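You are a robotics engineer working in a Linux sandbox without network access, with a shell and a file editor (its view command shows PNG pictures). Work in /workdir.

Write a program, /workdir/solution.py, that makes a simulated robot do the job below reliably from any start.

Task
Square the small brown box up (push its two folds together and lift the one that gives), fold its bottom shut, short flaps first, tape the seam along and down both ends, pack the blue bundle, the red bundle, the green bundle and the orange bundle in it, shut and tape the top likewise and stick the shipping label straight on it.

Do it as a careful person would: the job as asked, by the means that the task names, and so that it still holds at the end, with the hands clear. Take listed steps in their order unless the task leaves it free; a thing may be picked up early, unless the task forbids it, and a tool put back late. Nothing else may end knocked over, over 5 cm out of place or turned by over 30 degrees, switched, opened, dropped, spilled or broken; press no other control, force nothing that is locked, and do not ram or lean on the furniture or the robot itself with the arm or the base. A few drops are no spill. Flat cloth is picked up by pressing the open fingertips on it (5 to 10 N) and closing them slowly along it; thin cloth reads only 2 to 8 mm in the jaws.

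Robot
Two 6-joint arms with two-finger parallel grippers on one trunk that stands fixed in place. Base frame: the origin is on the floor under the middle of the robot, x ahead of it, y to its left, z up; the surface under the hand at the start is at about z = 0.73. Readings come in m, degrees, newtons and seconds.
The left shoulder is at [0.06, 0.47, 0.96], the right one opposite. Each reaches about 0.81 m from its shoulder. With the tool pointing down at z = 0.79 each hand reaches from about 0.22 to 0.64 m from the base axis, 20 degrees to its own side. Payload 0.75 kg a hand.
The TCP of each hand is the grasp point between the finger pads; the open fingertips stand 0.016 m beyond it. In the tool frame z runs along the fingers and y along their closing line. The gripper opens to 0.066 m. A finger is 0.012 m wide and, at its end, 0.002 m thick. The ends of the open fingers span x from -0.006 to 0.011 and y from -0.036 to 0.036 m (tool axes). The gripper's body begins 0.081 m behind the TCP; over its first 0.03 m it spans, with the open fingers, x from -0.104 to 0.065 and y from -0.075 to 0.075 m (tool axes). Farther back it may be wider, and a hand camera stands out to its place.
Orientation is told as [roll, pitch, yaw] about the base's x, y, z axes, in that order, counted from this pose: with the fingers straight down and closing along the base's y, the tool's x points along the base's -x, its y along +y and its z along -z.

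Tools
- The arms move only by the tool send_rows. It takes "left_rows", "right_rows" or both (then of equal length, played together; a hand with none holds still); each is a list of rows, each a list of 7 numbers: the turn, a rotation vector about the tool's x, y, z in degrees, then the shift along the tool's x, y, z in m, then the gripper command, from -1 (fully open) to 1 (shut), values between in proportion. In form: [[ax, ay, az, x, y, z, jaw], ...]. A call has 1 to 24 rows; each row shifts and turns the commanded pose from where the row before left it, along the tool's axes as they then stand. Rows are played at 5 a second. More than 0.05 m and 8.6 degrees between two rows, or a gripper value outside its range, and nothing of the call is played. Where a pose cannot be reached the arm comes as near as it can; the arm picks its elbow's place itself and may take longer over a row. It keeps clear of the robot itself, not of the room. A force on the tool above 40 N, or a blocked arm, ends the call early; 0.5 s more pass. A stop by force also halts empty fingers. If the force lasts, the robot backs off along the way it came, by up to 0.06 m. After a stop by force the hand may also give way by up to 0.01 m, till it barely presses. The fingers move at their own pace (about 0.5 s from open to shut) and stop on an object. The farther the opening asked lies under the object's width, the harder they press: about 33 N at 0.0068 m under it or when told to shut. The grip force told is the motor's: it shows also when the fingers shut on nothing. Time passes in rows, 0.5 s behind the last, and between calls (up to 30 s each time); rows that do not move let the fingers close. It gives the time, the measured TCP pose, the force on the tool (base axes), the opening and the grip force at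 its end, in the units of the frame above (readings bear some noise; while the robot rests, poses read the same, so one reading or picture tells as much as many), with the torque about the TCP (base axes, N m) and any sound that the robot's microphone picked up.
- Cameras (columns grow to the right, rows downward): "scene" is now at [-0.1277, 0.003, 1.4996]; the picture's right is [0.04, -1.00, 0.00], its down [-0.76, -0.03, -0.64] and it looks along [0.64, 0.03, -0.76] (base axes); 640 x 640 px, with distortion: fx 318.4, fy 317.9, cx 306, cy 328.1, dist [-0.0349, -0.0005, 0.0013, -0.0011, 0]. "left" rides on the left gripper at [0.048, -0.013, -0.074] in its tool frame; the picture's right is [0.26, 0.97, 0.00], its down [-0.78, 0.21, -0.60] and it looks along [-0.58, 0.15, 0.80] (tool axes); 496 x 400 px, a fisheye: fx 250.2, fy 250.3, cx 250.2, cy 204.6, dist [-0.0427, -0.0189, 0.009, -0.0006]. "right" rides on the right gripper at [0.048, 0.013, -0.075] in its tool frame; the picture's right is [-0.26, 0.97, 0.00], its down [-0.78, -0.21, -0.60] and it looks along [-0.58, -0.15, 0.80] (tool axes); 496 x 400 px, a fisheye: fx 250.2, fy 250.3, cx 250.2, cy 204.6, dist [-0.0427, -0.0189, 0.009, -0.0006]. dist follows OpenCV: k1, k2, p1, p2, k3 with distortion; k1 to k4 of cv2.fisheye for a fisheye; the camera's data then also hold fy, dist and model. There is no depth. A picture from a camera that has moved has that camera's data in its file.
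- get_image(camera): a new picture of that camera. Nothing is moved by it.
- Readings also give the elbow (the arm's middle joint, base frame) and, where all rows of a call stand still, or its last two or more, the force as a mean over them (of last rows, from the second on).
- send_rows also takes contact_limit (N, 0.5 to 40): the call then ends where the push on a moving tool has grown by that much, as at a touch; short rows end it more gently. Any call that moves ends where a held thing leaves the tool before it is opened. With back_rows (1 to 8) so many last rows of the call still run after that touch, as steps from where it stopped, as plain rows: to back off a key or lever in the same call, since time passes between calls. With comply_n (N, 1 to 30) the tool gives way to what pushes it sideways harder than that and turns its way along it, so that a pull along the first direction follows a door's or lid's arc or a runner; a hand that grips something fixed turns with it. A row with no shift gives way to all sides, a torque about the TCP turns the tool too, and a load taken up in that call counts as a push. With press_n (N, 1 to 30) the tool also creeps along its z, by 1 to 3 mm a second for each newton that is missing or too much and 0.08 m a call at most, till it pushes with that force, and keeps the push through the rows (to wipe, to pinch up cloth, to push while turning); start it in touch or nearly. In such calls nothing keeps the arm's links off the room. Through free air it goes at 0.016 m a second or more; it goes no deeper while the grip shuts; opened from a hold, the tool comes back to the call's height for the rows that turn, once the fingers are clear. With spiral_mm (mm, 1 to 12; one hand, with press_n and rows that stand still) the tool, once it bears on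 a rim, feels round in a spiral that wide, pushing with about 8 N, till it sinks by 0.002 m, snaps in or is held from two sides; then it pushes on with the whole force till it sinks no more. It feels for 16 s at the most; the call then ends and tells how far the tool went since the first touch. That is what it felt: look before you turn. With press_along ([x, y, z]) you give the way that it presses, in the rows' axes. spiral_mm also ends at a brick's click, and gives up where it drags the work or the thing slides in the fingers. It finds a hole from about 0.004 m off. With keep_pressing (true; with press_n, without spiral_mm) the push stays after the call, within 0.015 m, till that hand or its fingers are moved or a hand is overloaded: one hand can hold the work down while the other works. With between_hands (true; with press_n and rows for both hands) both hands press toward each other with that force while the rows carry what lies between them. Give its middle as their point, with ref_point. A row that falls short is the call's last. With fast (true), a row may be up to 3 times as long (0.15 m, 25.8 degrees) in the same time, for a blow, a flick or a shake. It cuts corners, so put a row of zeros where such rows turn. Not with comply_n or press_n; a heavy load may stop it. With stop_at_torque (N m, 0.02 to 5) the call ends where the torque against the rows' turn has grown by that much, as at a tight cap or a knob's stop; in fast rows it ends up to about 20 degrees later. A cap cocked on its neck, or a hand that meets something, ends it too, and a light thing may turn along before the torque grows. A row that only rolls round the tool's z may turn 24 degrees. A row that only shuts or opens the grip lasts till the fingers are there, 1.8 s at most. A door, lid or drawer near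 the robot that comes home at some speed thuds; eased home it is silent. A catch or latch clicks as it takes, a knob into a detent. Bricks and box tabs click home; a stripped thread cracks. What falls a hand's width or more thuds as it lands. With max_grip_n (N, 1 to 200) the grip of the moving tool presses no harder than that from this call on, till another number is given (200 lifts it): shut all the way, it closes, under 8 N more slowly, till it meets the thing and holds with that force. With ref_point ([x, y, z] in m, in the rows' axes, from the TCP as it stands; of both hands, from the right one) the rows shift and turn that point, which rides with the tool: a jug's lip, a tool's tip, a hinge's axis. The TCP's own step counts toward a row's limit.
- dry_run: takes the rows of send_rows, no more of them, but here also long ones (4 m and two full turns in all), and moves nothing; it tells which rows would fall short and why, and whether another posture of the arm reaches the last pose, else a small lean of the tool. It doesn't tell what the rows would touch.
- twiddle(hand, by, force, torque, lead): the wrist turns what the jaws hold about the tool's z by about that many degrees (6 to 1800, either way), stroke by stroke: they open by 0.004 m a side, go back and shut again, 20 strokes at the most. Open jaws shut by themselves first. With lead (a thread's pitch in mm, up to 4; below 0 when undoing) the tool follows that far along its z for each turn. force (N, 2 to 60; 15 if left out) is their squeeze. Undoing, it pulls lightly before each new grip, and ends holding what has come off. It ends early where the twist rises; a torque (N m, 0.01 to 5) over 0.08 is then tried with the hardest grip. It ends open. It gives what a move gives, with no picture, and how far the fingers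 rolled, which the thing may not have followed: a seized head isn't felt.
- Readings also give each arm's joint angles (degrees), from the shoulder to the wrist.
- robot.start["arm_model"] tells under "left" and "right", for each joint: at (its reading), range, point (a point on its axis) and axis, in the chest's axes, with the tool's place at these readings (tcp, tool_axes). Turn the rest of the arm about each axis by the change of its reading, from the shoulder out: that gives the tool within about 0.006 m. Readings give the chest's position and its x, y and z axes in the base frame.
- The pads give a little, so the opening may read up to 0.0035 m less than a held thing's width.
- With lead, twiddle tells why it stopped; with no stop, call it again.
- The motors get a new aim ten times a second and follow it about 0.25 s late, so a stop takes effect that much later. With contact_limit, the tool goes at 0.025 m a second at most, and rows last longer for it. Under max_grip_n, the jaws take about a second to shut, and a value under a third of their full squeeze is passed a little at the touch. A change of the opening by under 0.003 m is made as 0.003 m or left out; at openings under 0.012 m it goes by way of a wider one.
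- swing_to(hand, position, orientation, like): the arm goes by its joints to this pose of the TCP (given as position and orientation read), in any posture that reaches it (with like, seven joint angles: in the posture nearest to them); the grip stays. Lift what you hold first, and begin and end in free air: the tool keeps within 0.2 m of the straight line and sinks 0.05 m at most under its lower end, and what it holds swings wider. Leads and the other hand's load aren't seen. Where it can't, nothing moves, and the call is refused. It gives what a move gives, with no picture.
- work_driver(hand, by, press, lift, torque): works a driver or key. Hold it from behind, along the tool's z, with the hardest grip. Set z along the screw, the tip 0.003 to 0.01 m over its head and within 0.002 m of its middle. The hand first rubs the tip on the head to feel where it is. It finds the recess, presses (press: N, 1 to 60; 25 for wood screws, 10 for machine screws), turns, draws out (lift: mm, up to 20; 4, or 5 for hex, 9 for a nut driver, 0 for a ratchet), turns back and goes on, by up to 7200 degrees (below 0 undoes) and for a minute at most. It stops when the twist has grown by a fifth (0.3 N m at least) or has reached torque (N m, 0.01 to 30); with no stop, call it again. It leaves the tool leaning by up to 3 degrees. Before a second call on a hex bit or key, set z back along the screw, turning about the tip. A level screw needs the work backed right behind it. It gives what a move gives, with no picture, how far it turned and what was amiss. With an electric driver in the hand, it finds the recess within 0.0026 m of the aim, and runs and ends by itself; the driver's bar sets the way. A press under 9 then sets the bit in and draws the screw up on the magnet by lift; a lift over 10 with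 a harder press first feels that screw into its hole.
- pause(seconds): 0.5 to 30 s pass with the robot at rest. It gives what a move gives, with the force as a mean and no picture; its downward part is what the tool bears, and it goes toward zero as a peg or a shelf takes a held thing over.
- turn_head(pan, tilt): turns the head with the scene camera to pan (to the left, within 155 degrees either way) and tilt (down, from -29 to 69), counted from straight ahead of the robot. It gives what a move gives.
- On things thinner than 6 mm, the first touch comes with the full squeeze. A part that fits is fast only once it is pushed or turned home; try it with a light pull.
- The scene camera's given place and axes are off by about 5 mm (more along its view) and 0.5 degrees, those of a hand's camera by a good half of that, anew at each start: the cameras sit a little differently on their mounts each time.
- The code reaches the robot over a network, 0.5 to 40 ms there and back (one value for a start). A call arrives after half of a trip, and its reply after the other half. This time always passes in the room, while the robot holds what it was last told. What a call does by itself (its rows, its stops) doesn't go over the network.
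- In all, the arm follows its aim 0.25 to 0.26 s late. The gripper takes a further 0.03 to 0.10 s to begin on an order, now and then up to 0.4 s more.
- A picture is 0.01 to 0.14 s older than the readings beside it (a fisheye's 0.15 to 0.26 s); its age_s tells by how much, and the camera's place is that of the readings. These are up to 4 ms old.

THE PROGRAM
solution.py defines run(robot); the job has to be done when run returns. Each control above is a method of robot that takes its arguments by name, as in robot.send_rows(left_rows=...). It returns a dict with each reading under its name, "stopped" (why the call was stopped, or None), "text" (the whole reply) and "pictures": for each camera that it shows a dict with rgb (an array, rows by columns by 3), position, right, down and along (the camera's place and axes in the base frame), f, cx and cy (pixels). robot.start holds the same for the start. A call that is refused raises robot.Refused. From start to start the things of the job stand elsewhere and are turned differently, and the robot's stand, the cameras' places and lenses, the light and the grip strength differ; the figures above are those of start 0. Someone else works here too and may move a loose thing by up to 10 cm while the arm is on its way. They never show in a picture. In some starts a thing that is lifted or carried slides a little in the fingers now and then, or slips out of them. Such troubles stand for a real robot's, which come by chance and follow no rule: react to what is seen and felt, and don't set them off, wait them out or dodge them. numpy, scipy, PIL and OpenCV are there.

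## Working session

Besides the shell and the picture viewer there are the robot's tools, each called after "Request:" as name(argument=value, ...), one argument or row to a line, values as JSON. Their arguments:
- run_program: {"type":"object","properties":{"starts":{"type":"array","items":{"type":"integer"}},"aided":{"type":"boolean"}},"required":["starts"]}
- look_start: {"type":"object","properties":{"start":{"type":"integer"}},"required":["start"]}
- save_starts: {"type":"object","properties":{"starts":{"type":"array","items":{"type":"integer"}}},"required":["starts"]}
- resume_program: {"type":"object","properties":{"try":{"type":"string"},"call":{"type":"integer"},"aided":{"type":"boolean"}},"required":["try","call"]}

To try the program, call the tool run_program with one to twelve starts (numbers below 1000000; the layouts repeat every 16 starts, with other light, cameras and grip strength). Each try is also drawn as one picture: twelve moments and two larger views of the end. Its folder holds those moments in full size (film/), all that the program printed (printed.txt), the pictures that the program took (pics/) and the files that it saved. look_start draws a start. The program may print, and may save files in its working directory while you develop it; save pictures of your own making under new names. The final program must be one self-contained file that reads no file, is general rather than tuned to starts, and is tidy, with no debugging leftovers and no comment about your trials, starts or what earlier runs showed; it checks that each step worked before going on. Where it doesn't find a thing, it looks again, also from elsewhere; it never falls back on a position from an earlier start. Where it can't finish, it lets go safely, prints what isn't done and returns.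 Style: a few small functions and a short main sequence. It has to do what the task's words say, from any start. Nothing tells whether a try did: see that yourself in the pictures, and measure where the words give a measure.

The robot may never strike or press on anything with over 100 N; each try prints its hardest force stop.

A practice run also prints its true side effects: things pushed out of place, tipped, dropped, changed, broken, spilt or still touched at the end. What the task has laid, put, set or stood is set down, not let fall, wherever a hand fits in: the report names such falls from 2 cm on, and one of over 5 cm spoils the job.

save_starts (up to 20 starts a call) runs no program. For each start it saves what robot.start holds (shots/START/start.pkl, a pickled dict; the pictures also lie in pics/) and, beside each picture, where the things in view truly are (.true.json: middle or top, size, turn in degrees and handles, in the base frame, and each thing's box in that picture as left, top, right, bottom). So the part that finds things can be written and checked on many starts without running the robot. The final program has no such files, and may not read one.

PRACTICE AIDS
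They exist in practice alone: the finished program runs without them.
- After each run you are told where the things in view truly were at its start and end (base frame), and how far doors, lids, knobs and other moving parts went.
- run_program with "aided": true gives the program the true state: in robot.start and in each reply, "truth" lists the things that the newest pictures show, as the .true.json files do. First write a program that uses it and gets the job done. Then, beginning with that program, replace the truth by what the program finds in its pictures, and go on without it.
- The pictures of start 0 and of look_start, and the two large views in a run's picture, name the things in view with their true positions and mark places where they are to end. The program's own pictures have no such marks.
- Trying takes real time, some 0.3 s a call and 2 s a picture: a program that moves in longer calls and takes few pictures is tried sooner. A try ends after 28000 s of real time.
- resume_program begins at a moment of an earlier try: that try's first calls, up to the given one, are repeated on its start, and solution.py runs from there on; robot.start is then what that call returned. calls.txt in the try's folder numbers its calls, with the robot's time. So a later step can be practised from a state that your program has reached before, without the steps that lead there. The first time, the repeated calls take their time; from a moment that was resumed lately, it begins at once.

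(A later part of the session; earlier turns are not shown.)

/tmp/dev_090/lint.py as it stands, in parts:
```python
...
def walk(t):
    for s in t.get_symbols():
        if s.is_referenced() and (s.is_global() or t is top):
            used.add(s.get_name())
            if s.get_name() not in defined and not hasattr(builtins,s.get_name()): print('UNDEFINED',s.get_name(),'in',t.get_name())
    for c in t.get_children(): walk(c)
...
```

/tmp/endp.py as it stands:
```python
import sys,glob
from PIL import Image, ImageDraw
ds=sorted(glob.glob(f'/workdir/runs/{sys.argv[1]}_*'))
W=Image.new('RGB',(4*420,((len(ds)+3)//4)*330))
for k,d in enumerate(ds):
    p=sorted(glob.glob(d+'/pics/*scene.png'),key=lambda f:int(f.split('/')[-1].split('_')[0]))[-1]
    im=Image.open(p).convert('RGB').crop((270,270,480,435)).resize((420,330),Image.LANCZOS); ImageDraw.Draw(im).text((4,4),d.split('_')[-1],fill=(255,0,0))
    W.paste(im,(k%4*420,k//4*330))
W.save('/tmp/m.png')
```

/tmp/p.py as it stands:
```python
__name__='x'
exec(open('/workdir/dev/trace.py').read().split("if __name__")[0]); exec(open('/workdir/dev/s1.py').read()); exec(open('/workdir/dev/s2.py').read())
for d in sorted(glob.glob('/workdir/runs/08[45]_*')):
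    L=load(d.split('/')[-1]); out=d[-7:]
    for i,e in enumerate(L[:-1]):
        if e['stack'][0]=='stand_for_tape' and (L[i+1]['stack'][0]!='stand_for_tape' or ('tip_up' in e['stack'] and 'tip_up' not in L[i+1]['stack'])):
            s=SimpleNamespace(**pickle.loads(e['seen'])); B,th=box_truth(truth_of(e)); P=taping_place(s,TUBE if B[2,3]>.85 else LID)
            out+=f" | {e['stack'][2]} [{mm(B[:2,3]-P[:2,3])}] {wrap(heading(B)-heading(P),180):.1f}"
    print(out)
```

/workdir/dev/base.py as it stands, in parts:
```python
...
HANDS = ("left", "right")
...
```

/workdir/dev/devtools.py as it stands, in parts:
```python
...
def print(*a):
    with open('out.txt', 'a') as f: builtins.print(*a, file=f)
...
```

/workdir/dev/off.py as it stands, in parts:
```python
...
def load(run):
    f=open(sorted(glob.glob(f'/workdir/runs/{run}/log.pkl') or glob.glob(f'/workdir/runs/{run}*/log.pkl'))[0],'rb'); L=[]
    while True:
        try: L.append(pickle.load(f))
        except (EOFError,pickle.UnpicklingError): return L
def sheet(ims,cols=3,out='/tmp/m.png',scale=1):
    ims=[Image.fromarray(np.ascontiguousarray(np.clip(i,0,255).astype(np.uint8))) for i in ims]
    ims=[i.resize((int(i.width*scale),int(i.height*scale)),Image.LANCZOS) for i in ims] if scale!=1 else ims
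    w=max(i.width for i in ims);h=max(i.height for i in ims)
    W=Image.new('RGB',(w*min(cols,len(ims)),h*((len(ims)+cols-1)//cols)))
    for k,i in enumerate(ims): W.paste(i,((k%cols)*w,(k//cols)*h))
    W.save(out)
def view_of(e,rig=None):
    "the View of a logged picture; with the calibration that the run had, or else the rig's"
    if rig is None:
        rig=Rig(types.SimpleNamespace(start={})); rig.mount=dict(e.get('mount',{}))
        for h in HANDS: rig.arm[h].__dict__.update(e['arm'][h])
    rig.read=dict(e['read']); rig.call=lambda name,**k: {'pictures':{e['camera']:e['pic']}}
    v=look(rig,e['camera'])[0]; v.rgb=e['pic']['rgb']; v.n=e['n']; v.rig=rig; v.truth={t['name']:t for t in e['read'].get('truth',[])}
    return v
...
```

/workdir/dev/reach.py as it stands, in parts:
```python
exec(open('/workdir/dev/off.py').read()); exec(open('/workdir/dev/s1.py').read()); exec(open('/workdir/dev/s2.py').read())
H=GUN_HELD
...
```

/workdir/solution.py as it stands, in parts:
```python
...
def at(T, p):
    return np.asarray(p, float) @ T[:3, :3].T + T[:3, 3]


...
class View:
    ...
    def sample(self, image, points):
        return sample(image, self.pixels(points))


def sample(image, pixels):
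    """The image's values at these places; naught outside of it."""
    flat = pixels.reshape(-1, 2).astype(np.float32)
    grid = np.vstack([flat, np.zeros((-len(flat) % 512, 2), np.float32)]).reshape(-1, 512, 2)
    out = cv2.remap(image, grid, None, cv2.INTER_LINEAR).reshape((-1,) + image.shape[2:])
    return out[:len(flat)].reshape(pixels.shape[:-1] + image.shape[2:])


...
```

```bash
cd /workdir; cat > dev/ends2.py <<'E'
# ends2.py GLOB... : rectified end walls (near, far) from the inspect pictures
exec(open('/workdir/dev/off.py').read())
import sys
ims=[]
for d in sorted(sum((glob.glob(f'/workdir/runs/{g}') for g in sys.argv[1:]),[])):
  for e in load(d.split('/')[-1]):
    if 'pic' in e and 'inspect' in e['stack']:
        v=view_of(e); T=pickle.loads(e['seen'])['box']['T']; s=1 if e['camera']=='left' else -1
        y,z=np.meshgrid(np.linspace(-.1,.1,200)*s,np.linspace(.085,-.08,165))
        im=v.sample(v.rgb.astype(np.float32),at(T,np.dstack([0*y+s*.1135,y,z])))
        im=np.ascontiguousarray(np.clip(im*150/np.median(im[50:120,40:160,0]),0,255).astype(np.uint8))
        cv2.putText(im,d.split('start')[-1]+(' near' if s>0 else ' far'),(2,12),0,0.45,(0,160,0),1); ims.append(im)
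sheet(ims,8)
E
python3 dev/ends2.py '094_*'; cmp solution.py keep/final_092.py && echo same; grep -l "snap[a-z, ]*rip" runs/094_*/out.txt
```

```text
same
runs/094_start123/out.txt
```

View /tmp/m.png

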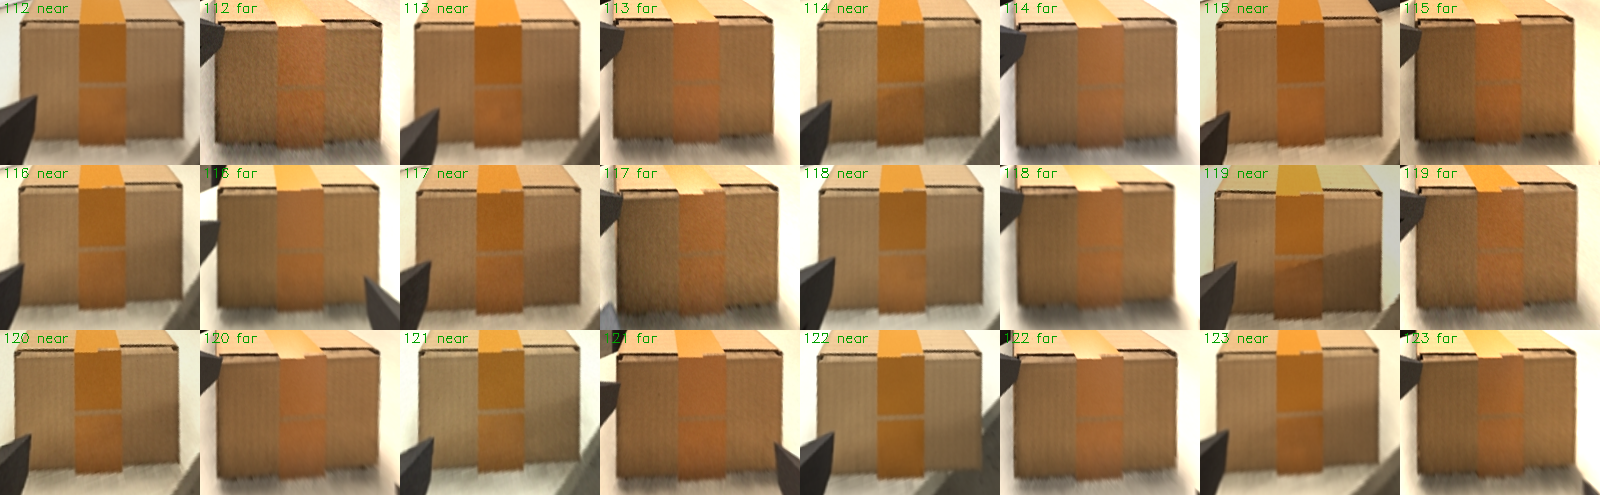

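```bash
cd /workdir; cat > /tmp/mv.py <<'E'
exec(open('dev/off.py').read())
n=0
for d in sorted(glob.glob('runs/094_*')+glob.glob('runs/090_*')+glob.glob('runs/087_*')+glob.glob('runs/086_*')):
    L=load(d.split('/')[-1]); last={}; n+=1
    for i,e in enumerate(L):
        if e['name']!='get_image': continue
        for t in e['read'].get('truth',[]):
            nm=t['name']
            if not ('bundle' in nm or nm in('red tape gun','label feeder','leaflet','small brown box front wall')) or 'centre' not in t: continue
            c=np.array(t['centre'])
            if nm in last and np.linalg.norm(c-last[nm][0])>0.015:
                near=min(np.linalg.norm(np.array(x['read'][h+'_position'])-last[nm][0]) for x in L[last[nm][1]:i+1] for h in HANDS)
                if near>(0.3 if 'box' in nm else 0.12) and not ('bundle' in nm and last[nm][0][2]>0.782): print(d[-12:],nm,L[last[nm][1]]['n'],e['n'],np.round(c-last[nm][0],3),round(near,2))
            last[nm]=(c,i)
print(n,'runs')
E
python3 /tmp/mv.py | tail -12
```

```text
46 runs
```

```bash
cd /workdir; grep -n -i "trial\|debug\|truth\|open(\|pickle\|earlier\|\brun [0-9]\|start [0-9]\|TODO" solution.py; echo ---; grep -n "#" solution.py | cut -c1-170; echo ---; head -24 solution.py; python3 - <<'E'
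import ast
t=ast.parse(open('/workdir/solution.py').read())
f=[(n.end_lineno-n.lineno+1,n.name) for n in ast.walk(t) if isinstance(n,ast.FunctionDef)]
f.sort(reverse=True); print(len(f),f[:8])
# unused locals / parameters
for n in ast.walk(t):
    if isinstance(n,ast.FunctionDef):
        st={x.id for x in ast.walk(n) if isinstance(x,ast.Name) and isinstance(x.ctx,ast.Store)}|{a.arg for a in n.args.args}
        ld={x.id for x in ast.walk(n) if isinstance(x,ast.Name) and isinstance(x.ctx,ast.Load)}
        u=st-ld-{'_','self'}
        if u: print(n.name,u)
E
```

```text
---
12:# --- Geometry ---------------------------------------------------------------------------------------------------------
97:# --- The arms ---------------------------------------------------------------------------------------------------------
140:GIVE = np.array([0.73, 0.22, 0.25, 1.2, 0.6, 2.5])  # degrees that each joint gives per N m
141:MOST_LEAD = np.array([2.5, 1.0, 1.0, 1.5, 1.2, 1.0])  # degrees by which a joint that is held back may be urged on
193:# The corners of the fingers, the gripper's body and its cameras, in the tool's frame.
412:# --- Fitting shapes to pictures ---------------------------------------------------------------------------------------
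423:LIKENESS = {  # how much a pixel looks like each colour, from 0 to 1
601:# --- The things of the job and how they are found ---------------------------------------------------------------------
604:HALF, HINGE = np.array([0.11, 0.0825]), (0.057, 0.061)  # from the middle of the box to its walls and to its short and long flaps
615:GUN_RESTS = [pose([0.46, -0.45, TABLE + z], rot(Y, pitch) @ rot(X, roll))  # on a side or on edge, amid the area searched
617:# Postures from which a hand's camera overlooks its side of the table, and the left one's the bundles.
795:# --- Common moves -----------------------------------------------------------------------------------------------------
875:# --- Finding the things and making room -------------------------------------------------------------------------------
1020:HOOK = -0.025  # where along the flat box's folds the fingers push
1062:# --- Squaring the box up ----------------------------------------------------------------------------------------------
1064:# The angle of the rising wall, the push of the hands and the left hand's roll.
1129:# --- Standing, moving and laying the box ------------------------------------------------------------------------------
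1292:# --- Folding the flaps ------------------------------------------------------------------------------------------------
1294:FLAP_MOMENT = (0.29, 0.42)  # N m that it takes to bend a short and a long flap
1414:# --- Taping -----------------------------------------------------------------------------------------------------------
1416:# In the gun's frame: its roller, its tail and the hand's grip; then the gun as it settles in that grip, in the tool's frame.
1420:STROKE = {  # the roller's x, y and z from the middle of the lid, the gun's tilt, the push along x and z, the speed
1632:# --- Packing ----------------------------------------------------------------------------------------------------------
1636:SLOTS = ((-0.074, 15), (-0.052, 11), (0.074, -15), (0.008, 0))  # where along the box each bundle is let go, and its lean
1698:# --- Labelling --------------------------------------------------------------------------------------------------------
1700:LABEL_PLACE = pose([0, 0.042, LID])  # on the lid, beside the tape
1793:# --- The job ----------------------------------------------------------------------------------------------------------
1802:        self.box, self.likely = Box(lying(0.43, -0.05), 2), []  # flat, amid the area searched
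---
"""Squares a flat box up, shuts and tapes its bottom, packs four bundles in it, shuts and tapes its top and labels it.

Poses are 4 x 4 matrices (T), lengths are in metres and angles in degrees. A way is a list of poses for a hand.
The steps of the job and the main sequence are at the end of the file."""
from contextlib import suppress

import cv2
import numpy as np
from scipy.ndimage import convolve1d
from scipy.spatial.transform import Rotation as Rot

# --- Geometry ---------------------------------------------------------------------------------------------------------

HANDS = ("left", "right")
DOWN = np.diag([-1.0, 1.0, -1.0])
X, Y, Z = np.eye(3)


def unit(v):
    v = np.asarray(v, float)
    return v / np.linalg.norm(v)


def turned(vector):
202 [(27, 'square_up'), (26, 'run_tape'), (25, 'tip_up'), (25, 'take_gun'), (24, 'fit'), (23, 'edges'), (20, 'take_label'), (19, 'take_bundle')]
```

Request:
run_program(
  starts=[128,129,130,131],
)

```text
start 128: the program ran to its end; ended at 1166 s after 959 calls; force stops 0; side effects: none; picture: runs/095_start128/film.png
truly, at the start (base frame, m): small brown box middle [0.374, -0.004, 0.732], turned -67.0 degrees; blue bundle middle [0.308, 0.216, 0.78], turned -81.0 degrees; small brown box inside top [0.324, -0.025, 0.816], turned -67.0 degrees; red bundle middle [0.46, 0.269, 0.78], turned 17.0 degrees; green bundle middle [0.622, 0.327, 0.78], turned 106.0 degrees; orange bundle middle [0.476, 0.171, 0.78], turned -3.0 degrees; shipping label middle [0.463, -0.37, 0.805], turned -90.0 degrees; small brown box back bottom flap middle [0.345, -0.196, 0.741], turned to 0.0 degrees (shut 90.0, open 0.0); small brown box back wall middle [0.439, -0.155, 0.741], turned to 178.0 degrees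 (shut 90.0, open 0.0); small brown box front bottom flap middle [0.28, -0.044, 0.732], turned to 0.0 degrees (shut 90.0, open 0.0); small brown box left bottom flap middle [0.273, -0.017, 0.739], turned to 0.0 degrees (shut 90.0, open 0.0); small brown box left wall middle [0.364, 0.022, 0.739], turned to 2.0 degrees (shut 90.0, open 0.0); small brown box back top flap middle [0.534, -0.115, 0.741], turned to 0.0 degrees (shut 90.0, open 0.0); small brown box front top flap middle [0.469, 0.037, 0.732], turned to 0.0 degrees (shut 90.0, open 0.0); small brown box left top flap middle [0.454, 0.06, 0.739], turned to 0.0 degrees (shut 90.0, open 0.0); label feeder middle [0.489, -0.37, 0.767], turned -90.0 degrees
truly, at the end (base frame, m): small brown box middle [0.437, 0.005, 0.792], turned -32.0 degrees; blue bundle middle [0.469, -0.108, 0.787], turned -122.0 degrees; red bundle middle [0.433, -0.09, 0.787], turned 58.0 degrees; green bundle middle [0.332, -0.027, 0.787], turned -122.0 degrees; orange bundle middle [0.388, -0.066, 0.783], turned 58.0 degrees; shipping label middle [0.379, -0.101, 0.855], turned 59.0 degrees; label feeder middle [0.489, -0.37, 0.767], turned -90.0 degrees; red tape gun middle [0.473, -0.583, 0.759], turned 20.0 degrees; small brown box back top flap middle [0.375, -0.105, 0.853], turned to 90.2 degrees (shut 90.0, open 0.0); small brown box back wall middle [0.353, -0.141, 0.792], turned to 92.2 degrees (shut 90.0, open 0.0); small brown box right top flap middle [0.453, -0.106, 0.849], turned to 89.9 degrees (shut 90.0, open 0.0)
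truly, parts that move: small brown box back bottom flap turns from 90 (shut) to 0 (open) degrees: 0 at the start, 0 to 90.3 on the way, 90 at the end; small brown box back wall turns from 90 (shut) to 0 (open) degrees: 178 at the start, 45 to 178 on the way, 92.2 at the end; small brown box front bottom flap turns from 90 (shut) to 0 (open) degrees: 0 at the start, 0 to 90.3 on the way, 90 at the end; small brown box left bottom flap turns from 90 (shut) to 0 (open) degrees: 0 at the start, -1 to 144 on the way, 89.7 at the end; small brown box left wall turns from 90 (shut) to 0 (open) degrees: 2 at the start, 2 to 135 on the way, 87.8 at the end; small brown box back top flap turns from 90 (shut) to 0 (open) degrees: 0 at the start, -0.8 to 90.3 on the way, 90.2 at the end; small brown box front top flap turns from 90 (shut) to 0 (open) degrees: 0 at the start, -0.1 to 90.3 on the way, 90.2 at the end; small brown box left top flap turns from 90 (shut) to 0 (open) degrees: 0 at the start, -1.3 to 100.1 on the way, 89.9 at the end
All done.

start 129: the program ran to its end; ended at 1188 s after 973 calls; force stops 0; side effects: none; picture: runs/095_start129/film.png
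truly, at the start (base frame, m): blue bundle middle [0.309, 0.308, 0.78], turned 121.0 degrees; small brown box inside top [0.391, 0.023, 0.816], turned -90.0 degrees; red bundle middle [0.416, 0.26, 0.78], turned -91.0 degrees; green bundle middle [0.501, 0.26, 0.78], turned -89.0 degrees; orange bundle middle [0.61, 0.306, 0.78], turned 31.0 degrees; shipping label middle [0.521, -0.34, 0.805], turned -90.0 degrees; small brown box back bottom flap middle [0.343, -0.142, 0.741], turned to 0.0 degrees (shut 90.0, open 0.0); small brown box front bottom flap middle [0.343, 0.023, 0.732], turned to 0.0 degrees (shut 90.0, open 0.0); small brown box left bottom flap middle [0.347, 0.05, 0.739], turned to 0.0 degrees (shut 90.0, open 0.0); small brown box back wall middle [0.446, -0.142, 0.741], turned to 178.0 degrees (shut 90.0, open 0.0); small brown box left wall middle [0.446, 0.05, 0.739], turned to 2.0 degrees (shut 90.0, open 0.0); small brown box back top flap middle [0.549, -0.142, 0.741], turned to 0.0 degrees (shut 90.0, open 0.0); small brown box left top flap middle [0.545, 0.05, 0.739], turned to 0.0 degrees (shut 90.0, open 0.0); small brown box front top flap middle [0.549, 0.023, 0.732], turned to 0.0 degrees (shut 90.0, open 0.0)
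truly, at the end (base frame, m): small brown box middle [0.427, 0.001, 0.792], turned -34.0 degrees; blue bundle middle [0.454, -0.121, 0.787], turned -124.0 degrees; red bundle middle [0.421, -0.098, 0.787], turned -123.0 degrees; green bundle middle [0.32, -0.032, 0.787], turned -124.0 degrees; orange bundle middle [0.382, -0.071, 0.783], turned 53.0 degrees; shipping label middle [0.364, -0.102, 0.855], turned 56.0 degrees; red tape gun middle [0.473, -0.496, 0.759], turned 4.0 degrees; label feeder middle [0.547, -0.34, 0.767], turned -90.0 degrees; small brown box back top flap middle [0.36, -0.107, 0.853], turned to 90.2 degrees (shut 90.0, open 0.0); small brown box back wall middle [0.337, -0.142, 0.792], turned to 91.5 degrees (shut 90.0, open 0.0); small brown box right top flap middle [0.44, -0.11, 0.849], turned to 89.9 degrees (shut 90.0, open 0.0); small brown box right wall middle [0.475, -0.133, 0.792], turned to 88.5 degrees (shut 90.0, open 0.0)
truly, parts that move: small brown box back bottom flap turns from 90 (shut) to 0 (open) degrees: 0 at the start, -0.3 to 90.3 on the way, 90 at the end; small brown box front bottom flap turns from 90 (shut) to 0 (open) degrees: 0 at the start, -0.5 to 90.3 on the way, 90 at the end; small brown box left bottom flap turns from 90 (shut) to 0 (open) degrees: 0 at the start, -0.8 to 145.2 on the way, 89.7 at the end; small brown box back wall turns from 90 (shut) to 0 (open) degrees: 178 at the start, 45 to 178 on the way, 91.5 at the end; small brown box left wall turns from 90 (shut) to 0 (open) degrees: 2 at the start, 2 to 135 on the way, 88.5 at the end; small brown box back top flap turns from 90 (shut) to 0 (open) degrees: 0 at the start, -1.4 to 90.3 on the way, 90.2 at the end; small brown box left top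 flap turns from 90 (shut) to 0 (open) degrees: 0 at the start, -0.7 to 99.8 on the way, 89.9 at the end; small brown box front top flap turns from 90 (shut) to 0 (open) degrees: 0 at the start, 0 to 90.3 on the way, 90.2 at the end
All done.

start 130: the program ran to its end; ended at 1200 s after 951 calls; force stops 0; side effects: none; picture: runs/095_start130/film.png
truly, at the start (base frame, m): small brown box middle [0.446, 0.023, 0.732], turned -90.0 degrees; blue bundle middle [0.331, 0.26, 0.78], turned -88.0 degrees; small brown box inside top [0.391, 0.023, 0.816], turned -90.0 degrees; red bundle middle [0.433, 0.305, 0.78], turned 116.0 degrees; green bundle middle [0.531, 0.269, 0.78], turned -101.0 degrees; orange bundle middle [0.657, 0.312, 0.78], turned -161.0 degrees; shipping label middle [0.521, -0.34, 0.805], turned -90.0 degrees; small brown box front bottom flap middle [0.343, 0.023, 0.732], turned to 0.0 degrees (shut 90.0, open 0.0); small brown box left bottom flap middle [0.347, 0.05, 0.739], turned to 0.0 degrees (shut 90.0, open 0.0); small brown box back bottom flap middle [0.343, -0.142, 0.741], turned to 0.0 degrees (shut 90.0, open 0.0); small brown box left wall middle [0.446, 0.05, 0.739], turned to 2.0 degrees (shut 90.0, open 0.0); small brown box back wall middle [0.446, -0.142, 0.741], turned to 178.0 degrees (shut 90.0, open 0.0); small brown box left top flap middle [0.545, 0.05, 0.739], turned to 0.0 degrees (shut 90.0, open 0.0); small brown box front top flap middle [0.549, 0.023, 0.732], turned to 0.0 degrees (shut 90.0, open 0.0); small brown box back top flap middle [0.549, -0.142, 0.741], turned to 0.0 degrees (shut 90.0, open 0.0); leaflet middle [0.735, -0.06, 0.863], turned -90.0 degrees
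truly, at the end (base frame, m): small brown box middle [0.429, 0.005, 0.792], turned -35.0 degrees; blue bundle middle [0.457, -0.116, 0.787], turned -124.0 degrees; red bundle middle [0.428, -0.094, 0.787], turned -125.0 degrees; green bundle middle [0.326, -0.024, 0.787], turned 55.0 degrees; orange bundle middle [0.38, -0.058, 0.783], turned -125.0 degrees; shipping label middle [0.363, -0.099, 0.855], turned 55.0 degrees; red tape gun middle [0.47, -0.501, 0.759], turned 3.0 degrees; label feeder middle [0.547, -0.34, 0.767], turned -90.0 degrees; small brown box back top flap middle [0.361, -0.102, 0.853], turned to 90.2 degrees (shut 90.0, open 0.0); small brown box back wall middle [0.337, -0.137, 0.792], turned to 91.9 degrees (shut 90.0, open 0.0); small brown box right top flap middle [0.44, -0.107, 0.849], turned to 89.9 degrees (shut 90.0, open 0.0); small brown box right wall middle [0.475, -0.13, 0.792], turned to 88.1 degrees (shut 90.0, open 0.0)
truly, parts that move: small brown box front bottom flap turns from 90 (shut) to 0 (open) degrees: 0 at the start, 0 to 90.3 on the way, 90 at the end; small brown box left bottom flap turns from 90 (shut) to 0 (open) degrees: 0 at the start, -1.2 to 144.4 on the way, 89.7 at the end; small brown box back bottom flap turns from 90 (shut) to 0 (open) degrees: 0 at the start, 0 to 90.3 on the way, 90 at the end; small brown box left wall turns from 90 (shut) to 0 (open) degrees: 2 at the start, 2 to 135 on the way, 88.1 at the end; small brown box back wall turns from 90 (shut) to 0 (open) degrees: 178 at the start, 45 to 178 on the way, 91.9 at the end; small brown box left top flap turns from 90 (shut) to 0 (open) degrees: 0 at the start, -1.3 to 99.5 on the way, 89.9 at the end; small brown box front top flap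 turns from 90 (shut) to 0 (open) degrees: 0 at the start, 0 to 90.3 on the way, 90.2 at the end; small brown box back top flap turns from 90 (shut) to 0 (open) degrees: 0 at the start, -0.5 to 90.3 on the way, 90.2 at the end
All done.

start 131: the program ran to its end; ended at 1225 s after 988 calls; force stops 0; side effects: none; picture: runs/095_start131/film.png
truly, at the start (base frame, m): blue bundle middle [0.28, 0.12, 0.78], turned 89.0 degrees; small brown box inside top [0.391, 0.073, 0.816], turned -90.0 degrees; red bundle middle [0.352, 0.299, 0.78], turned -39.0 degrees; green bundle middle [0.505, 0.282, 0.78], turned -95.0 degrees; orange bundle middle [0.636, 0.353, 0.78], turned -141.0 degrees; shipping label middle [0.391, -0.267, 0.805], turned -105.0 degrees; small brown box back bottom flap middle [0.343, -0.092, 0.741], turned to 0.0 degrees (shut 90.0, open 0.0); small brown box back wall middle [0.446, -0.092, 0.741], turned to 178.0 degrees (shut 90.0, open 0.0); small brown box front bottom flap middle [0.343, 0.073, 0.732], turned to 0.0 degrees (shut 90.0, open 0.0); small brown box left bottom flap middle [0.347, 0.1, 0.739], turned to 0.0 degrees (shut 90.0, open 0.0); small brown box left wall middle [0.446, 0.1, 0.739], turned to 2.0 degrees (shut 90.0, open 0.0); small brown box back top flap middle [0.549, -0.092, 0.741], turned to 0.0 degrees (shut 90.0, open 0.0); small brown box front top flap middle [0.549, 0.073, 0.732], turned to 0.0 degrees (shut 90.0, open 0.0); label feeder middle [0.416, -0.273, 0.767], turned -105.0 degrees; small brown box left top flap middle [0.545, 0.1, 0.739], turned to 0.0 degrees (shut 90.0, open 0.0); leaflet middle [0.711, 0.011, 0.863], turned -88.0 degrees
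truly, at the end (base frame, m): small brown box middle [0.434, 0.026, 0.792], turned -30.0 degrees; blue bundle middle [0.472, -0.092, 0.787], turned 60.0 degrees; red bundle middle [0.438, -0.076, 0.787], turned 60.0 degrees; green bundle middle [0.335, -0.014, 0.787], turned -121.0 degrees; orange bundle middle [0.387, -0.048, 0.783], turned -120.0 degrees; shipping label middle [0.378, -0.085, 0.855], turned 60.0 degrees; label feeder middle [0.416, -0.273, 0.767], turned -104.0 degrees; red tape gun middle [0.531, -0.437, 0.759], turned -3.0 degrees; small brown box back top flap middle [0.375, -0.086, 0.853], turned to 90.2 degrees (shut 90.0, open 0.0); small brown box back wall middle [0.354, -0.122, 0.792], turned to 92.2 degrees (shut 90.0, open 0.0); small brown box right top flap middle [0.454, -0.085, 0.849], turned to 89.9 degrees (shut 90.0, open 0.0)
truly, parts that move: small brown box back bottom flap turns from 90 (shut) to 0 (open) degrees: 0 at the start, 0 to 90.3 on the way, 90 at the end; small brown box back wall turns from 90 (shut) to 0 (open) degrees: 178 at the start, 45.6 to 178 on the way, 92.2 at the end; small brown box front bottom flap turns from 90 (shut) to 0 (open) degrees: 0 at the start, 0 to 90.3 on the way, 90 at the end; small brown box left bottom flap turns from 90 (shut) to 0 (open) degrees: 0 at the start, -1.4 to 144.8 on the way, 89.7 at the end; small brown box left wall turns from 90 (shut) to 0 (open) degrees: 2 at the start, 2 to 134.4 on the way, 87.8 at the end; small brown box back top flap turns from 90 (shut) to 0 (open) degrees: 0 at the start, -0.3 to 90.3 on the way, 90.2 at the end; small brown box front top flap turns from 90 (shut) to 0 (open) degrees: 0 at the start, 0 to 90.3 on the way, 90.2 at the end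; small brown box left top flap turns from 90 (shut) to 0 (open) degrees: 0 at the start, -1.8 to 99 on the way, 89.9 at the end
All done.
```

```bash
cd /workdir; for d in runs/095_*; do echo "$d $(tail -1 $d/calls.txt | cut -d' ' -f1) $(cat $d/printed.txt | cut -c1-110 | tr '\n' '|')"; done; python3 /tmp/endp.py 095
```

```text
runs/095_start128 958 All done.|
runs/095_start129 972 All done.|
runs/095_start130 951 All done.|
runs/095_start131 986 All done.|
```

View /tmp/m.png

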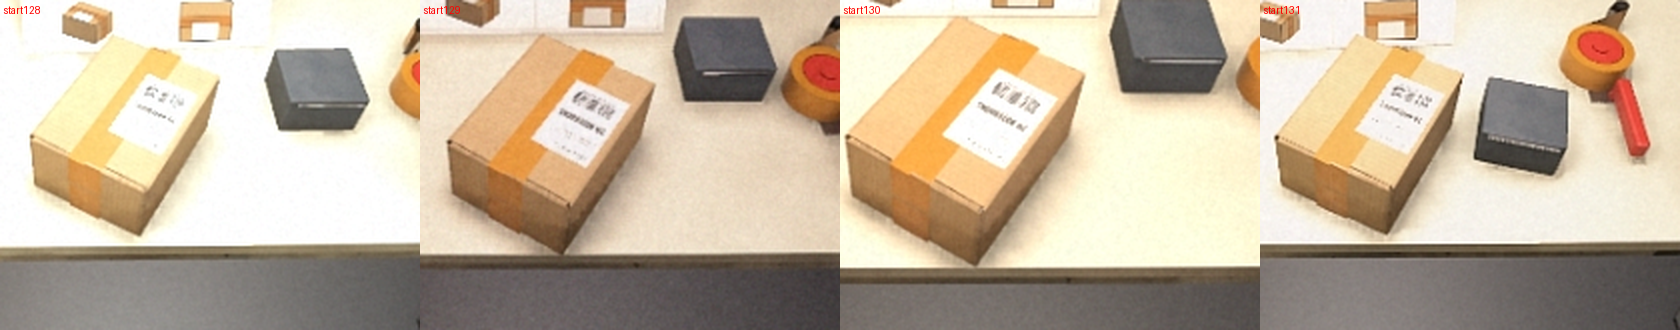

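```bash
cd /workdir && cmp solution.py keep/final_092.py && echo same && wc -l solution.py && ls
```

```text
same
1854 solution.py
__pycache__
dev
keep
pics
runs
shots
solution.py
start0
```

```bash
cd /workdir && cat dev/build.sh && cat dev/t4.py && cat dev/ends2.py && cat dev/final.py
```

```text
#!/bin/bash
# usage: build.sh part1 part2 ... (names in dev/)
cd /workdir/dev; cat $(for p in "$@"; do echo $p.py; done) > ../solution.py; python3 -m py_compile ../solution.py
@guarded
def run(robot):
    rig, seen = Rig(robot), Seen()
    for h in HANDS: rig.swing(h, PARKED)
    seen.box = Box(resting(0.385, -0.07, 146, 0, LID), 90, SHUT, SHUT)
    locate(rig, seen); inspect(rig, seen)
# ends2.py GLOB... : rectified end walls (near, far) from the inspect pictures
exec(open('/workdir/dev/off.py').read())
import sys
ims=[]
for d in sorted(sum((glob.glob(f'/workdir/runs/{g}') for g in sys.argv[1:]),[])):
  for e in load(d.split('/')[-1]):
    if 'pic' in e and 'inspect' in e['stack']:
        v=view_of(e); T=pickle.loads(e['seen'])['box']['T']; s=1 if e['camera']=='left' else -1
        y,z=np.meshgrid(np.linspace(-.1,.1,200)*s,np.linspace(.085,-.08,165))
        im=v.sample(v.rgb.astype(np.float32),at(T,np.dstack([0*y+s*.1135,y,z])))
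        im=np.ascontiguousarray(np.clip(im*150/np.median(im[50:120,40:160,0]),0,255).astype(np.uint8))
        cv2.putText(im,d.split('start')[-1]+(' near' if s>0 else ' far'),(2,12),0,0.45,(0,160,0),1); ims.append(im)
sheet(ims,8)
# builds the final solution.py from the dev parts, without the dev prints
import re
s=''.join(open(f'/workdir/dev/{p}.py').read() for p in 'base motion vision find s1 s2 main'.split())
s=re.sub(r"^.*\bprint\('.*\n",'',s,flags=re.M).replace('", rig.n)','")')
s=s.replace('def work(rig, seen, job):\n','def run(robot):\n    rig, seen = Rig(robot), Seen()\n').replace('enumerate(job)','enumerate(JOB)').replace('in job[i:]','in JOB[i:]')
s=s.replace('''        found = [find_box(views, box) for box in [seen.box] + seen.likely]
        return max(found, key''','''        return max((find_box(views, box) for box in [seen.box] + seen.likely), key''')
s=re.sub(r'\n{4,}','\n\n\n',s)
assert 'rig.n' not in s and 'truth' not in s
open('/workdir/solution.py','w').write(s)
```

```bash
cd /workdir && dev/build.sh base motion vision find s1 s2 main devtools t4; for d in runs/092_start10[6-9] runs/092_start11[01] runs/095_*; do echo $d $(tail -1 $d/calls.txt | cut -c1-100); done; grep -n "def inspect" -A22 dev/devtools.py
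```

```text
runs/092_start106 975 1209.6 s get_image
runs/092_start107 960 1159.7 s get_image
runs/092_start108 1014 1224.8 s get_image
runs/092_start109 940 1186.1 s get_image
runs/092_start110 938 1166.1 s get_image
runs/092_start111 910 1117.5 s get_image
runs/095_start128 958 1166.4 s get_image
runs/095_start129 972 1188.3 s get_image
runs/095_start130 951 1199.5 s get_image
runs/095_start131 986 1225.3 s get_image
65:def inspect(rig, seen):
66-    T = seen.box.T
67-    rig.grip(left=-1, right=-1)
68-    for h, s, back in (('left', 1, 0.16), ('right', -1, 0.13)):
69-        target = at(T, [s * 0.113, 0, 0.02])
70-        cands = []
71-        for lean in (55, 45, 35):
72-          for az in (0, 20, -20, 40, -40, 60):
73-            d = T[:3, :3] @ rot(Z, az * s) @ (s * X)
74-            z = leaning(d, lean)
75-            cands += [[pose(target - back * z, aim(z, x=Z) @ rot(Y, 10))]]
76-        way = easiest(h, cands, 5)
77-        try:
78-            rig.enter(h, way); look(rig, h); park(rig, h)
79-        except Failed as x: print('inspect', x)
```

Request:
resume_program(
  try="092_start106",
  call=975,
)

```text
start 106: the program ran to its end; ended at 1236 s after 22 calls; force stops 0; side effects: none; picture: runs/096_start106/film.png
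truly, at the start (base frame, m): small brown box middle [0.455, -0.019, 0.732], turned -89.0 degrees; blue bundle middle [0.375, 0.277, 0.78], turned -120.0 degrees; small brown box inside top [0.4, -0.02, 0.816], turned -89.0 degrees; red bundle middle [0.466, 0.21, 0.78], turned -91.0 degrees; green bundle middle [0.534, 0.315, 0.78], turned -88.0 degrees; orange bundle middle [0.688, 0.216, 0.78], turned 59.0 degrees; shipping label middle [0.545, -0.38, 0.805], turned -83.0 degrees; small brown box back bottom flap middle [0.355, -0.186, 0.741], turned to 0.0 degrees (shut 90.0, open 0.0); small brown box front bottom flap middle [0.352, -0.021, 0.732], turned to 0.0 degrees (shut 90.0, open 0.0); small brown box left bottom flap middle [0.356, 0.007, 0.739], turned to 0.0 degrees (shut 90.0, open 0.0); small brown box back wall middle [0.457, -0.184, 0.741], turned to 178.0 degrees (shut 90.0, open 0.0); small brown box left wall middle [0.454, 0.008, 0.739], turned to 2.0 degrees (shut 90.0, open 0.0); small brown box back top flap middle [0.56, -0.183, 0.741], turned to 0.0 degrees (shut 90.0, open 0.0); small brown box front top flap middle [0.557, -0.018, 0.732], turned to 0.0 degrees (shut 90.0, open 0.0); small brown box left top flap middle [0.553, 0.01, 0.739], turned to 0.0 degrees (shut 90.0, open 0.0); label feeder middle [0.571, -0.377, 0.767], turned -83.0 degrees
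truly, at the end (base frame, m): small brown box middle [0.453, 0.01, 0.792], turned -35.0 degrees; shipping label middle [0.386, -0.095, 0.855], turned 54.0 degrees; label feeder middle [0.571, -0.377, 0.767], turned -83.0 degrees; red tape gun middle [0.595, -0.596, 0.759], turned -3.0 degrees; small brown box back top flap middle [0.385, -0.097, 0.853], turned to 90.2 degrees (shut 90.0, open 0.0); small brown box back wall middle [0.361, -0.131, 0.792], turned to 92.3 degrees (shut 90.0, open 0.0); small brown box right top flap middle [0.463, -0.102, 0.849], turned to 89.9 degrees (shut 90.0, open 0.0)
truly, parts that move: small brown box back bottom flap turns from 90 (shut) to 0 (open) degrees: 0 at the start, 0 to 90.3 on the way, 90 at the end; small brown box front bottom flap turns from 90 (shut) to 0 (open) degrees: 0 at the start, 0 to 90.3 on the way, 90 at the end; small brown box left bottom flap turns from 90 (shut) to 0 (open) degrees: 0 at the start, -0.1 to 143.7 on the way, 89.7 at the end; small brown box back wall turns from 90 (shut) to 0 (open) degrees: 178 at the start, 45 to 178 on the way, 92.3 at the end; small brown box left wall turns from 90 (shut) to 0 (open) degrees: 2 at the start, 2 to 135 on the way, 87.7 at the end; small brown box back top flap turns from 90 (shut) to 0 (open) degrees: 0 at the start, -0.6 to 90.3 on the way, 90.2 at the end; small brown box front top flap turns from 90 (shut) to 0 (open) degrees: 0 at the start, 0 to 90.3 on the way, 90.2 at the end; small brown box left top flap turns from 90 (shut) to 0 (open) degrees: 0 at the start, -0.9 to 99.7 on the way, 89.9 at the end
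```

Request:
resume_program(
  try="092_start107",
  call=960,
)

```text
start 107: the program ran to its end; ended at 1184 s after 22 calls; force stops 0; side effects: none; picture: runs/097_start107/film.png
truly, at the start (base frame, m): blue bundle middle [0.311, 0.423, 0.78], turned 71.0 degrees; small brown box inside top [0.395, 0.153, 0.816], turned -91.0 degrees; red bundle middle [0.414, 0.355, 0.78], turned -113.0 degrees; green bundle middle [0.507, 0.4, 0.78], turned -96.0 degrees; orange bundle middle [0.643, 0.45, 0.78], turned 106.0 degrees; shipping label middle [0.534, -0.215, 0.805], turned -87.0 degrees; small brown box back bottom flap middle [0.345, -0.012, 0.741], turned to 0.0 degrees (shut 90.0, open 0.0); small brown box front bottom flap middle [0.347, 0.153, 0.732], turned to 0.0 degrees (shut 90.0, open 0.0); small brown box back wall middle [0.447, -0.013, 0.741], turned to 178.0 degrees (shut 90.0, open 0.0); small brown box left bottom flap middle [0.352, 0.181, 0.739], turned to 0.0 degrees (shut 90.0, open 0.0); small brown box left wall middle [0.45, 0.179, 0.739], turned to 2.0 degrees (shut 90.0, open 0.0); small brown box back top flap middle [0.55, -0.015, 0.741], turned to 0.0 degrees (shut 90.0, open 0.0); small brown box front top flap middle [0.553, 0.15, 0.732], turned to 0.0 degrees (shut 90.0, open 0.0); small brown box left top flap middle [0.549, 0.178, 0.739], turned to 0.0 degrees (shut 90.0, open 0.0); label feeder middle [0.56, -0.214, 0.767], turned -87.0 degrees
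truly, at the end (base frame, m): small brown box middle [0.417, 0.047, 0.792], turned -30.0 degrees; shipping label middle [0.366, -0.068, 0.855], turned 60.0 degrees; red tape gun middle [0.465, -0.404, 0.759], turned -12.0 degrees; label feeder middle [0.56, -0.214, 0.767], turned -87.0 degrees
truly, parts that move: small brown box back bottom flap turns from 90 (shut) to 0 (open) degrees: 0 at the start, 0 to 90.3 on the way, 90 at the end; small brown box front bottom flap turns from 90 (shut) to 0 (open) degrees: 0 at the start, 0 to 90.3 on the way, 90 at the end; small brown box back wall turns from 90 (shut) to 0 (open) degrees: 178 at the start, 45.6 to 178 on the way, 91.8 at the end; small brown box left bottom flap turns from 90 (shut) to 0 (open) degrees: 0 at the start, -1.9 to 144.1 on the way, 89.7 at the end; small brown box left wall turns from 90 (shut) to 0 (open) degrees: 2 at the start, 2 to 134.4 on the way, 88.2 at the end; small brown box back top flap turns from 90 (shut) to 0 (open) degrees: 0 at the start, -1.6 to 90.3 on the way, 90.2 at the end; small brown box front top flap turns from 90 (shut) to 0 (open) degrees: 0 at the start, 0 to 90.3 on the way, 90.2 at the end; small brown box left top flap turns from 90 (shut) to 0 (open) degrees: 0 at the start, -2.7 to 100.2 on the way, 89.9 at the end
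```

Request:
resume_program(
  try="092_start108",
  call=1014,
)

```text
start 108: the program ran to its end; ended at 1248 s after 22 calls; force stops 0; side effects: none; picture: runs/098_start108/film.png
truly, at the start (base frame, m): small brown box middle [0.444, 0.084, 0.732], turned -93.0 degrees; blue bundle middle [0.369, 0.331, 0.78], turned -88.0 degrees; small brown box inside top [0.389, 0.087, 0.816], turned -93.0 degrees; red bundle middle [0.458, 0.299, 0.78], turned -104.0 degrees; green bundle middle [0.555, 0.268, 0.78], turned -91.0 degrees; orange bundle middle [0.671, 0.257, 0.78], turned 6.0 degrees; shipping label middle [0.529, -0.334, 0.805], turned -71.0 degrees; small brown box back bottom flap middle [0.333, -0.075, 0.741], turned to 0.0 degrees (shut 90.0, open 0.0); small brown box back wall middle [0.435, -0.08, 0.741], turned to 178.0 degrees (shut 90.0, open 0.0); small brown box front bottom flap middle [0.341, 0.089, 0.732], turned to 0.0 degrees (shut 90.0, open 0.0); small brown box left bottom flap middle [0.346, 0.117, 0.739], turned to 0.0 degrees (shut 90.0, open 0.0); small brown box left wall middle [0.445, 0.112, 0.739], turned to 2.0 degrees (shut 90.0, open 0.0); small brown box back top flap middle [0.538, -0.086, 0.741], turned to 0.0 degrees (shut 90.0, open 0.0); small brown box front top flap middle [0.546, 0.079, 0.732], turned to 0.0 degrees (shut 90.0, open 0.0); small brown box left top flap middle [0.544, 0.107, 0.739], turned to 0.0 degrees (shut 90.0, open 0.0); label feeder middle [0.553, -0.326, 0.767], turned -71.0 degrees
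truly, at the end (base frame, m): small brown box middle [0.448, 0.011, 0.792], turned -33.0 degrees; shipping label middle [0.387, -0.095, 0.855], turned 57.0 degrees; label feeder middle [0.553, -0.326, 0.767], turned -71.0 degrees; red tape gun middle [0.566, -0.536, 0.759], turned 8.0 degrees; small brown box back top flap middle [0.385, -0.099, 0.853], turned to 90.2 degrees (shut 90.0, open 0.0); small brown box back wall middle [0.362, -0.134, 0.792], turned to 92.0 degrees (shut 90.0, open 0.0); small brown box right top flap middle [0.464, -0.1, 0.849], turned to 89.9 degrees (shut 90.0, open 0.0)
truly, parts that move: small brown box back bottom flap turns from 90 (shut) to 0 (open) degrees: 0 at the start, 0 to 90.3 on the way, 90 at the end; small brown box back wall turns from 90 (shut) to 0 (open) degrees: 178 at the start, 45.4 to 178 on the way, 92 at the end; small brown box front bottom flap turns from 90 (shut) to 0 (open) degrees: 0 at the start, 0 to 90.3 on the way, 90 at the end; small brown box left bottom flap turns from 90 (shut) to 0 (open) degrees: 0 at the start, -0.7 to 143.8 on the way, 89.7 at the end; small brown box left wall turns from 90 (shut) to 0 (open) degrees: 2 at the start, 2 to 134.6 on the way, 88 at the end; small brown box back top flap turns from 90 (shut) to 0 (open) degrees: 0 at the start, -0.4 to 90.3 on the way, 90.2 at the end; small brown box front top flap turns from 90 (shut) to 0 (open) degrees: 0 at the start, 0 to 90.3 on the way, 90.1 at the end; small brown box left top flap turns from 90 (shut) to 0 (open) degrees: 0 at the start, -1.2 to 100 on the way, 89.9 at the end
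```

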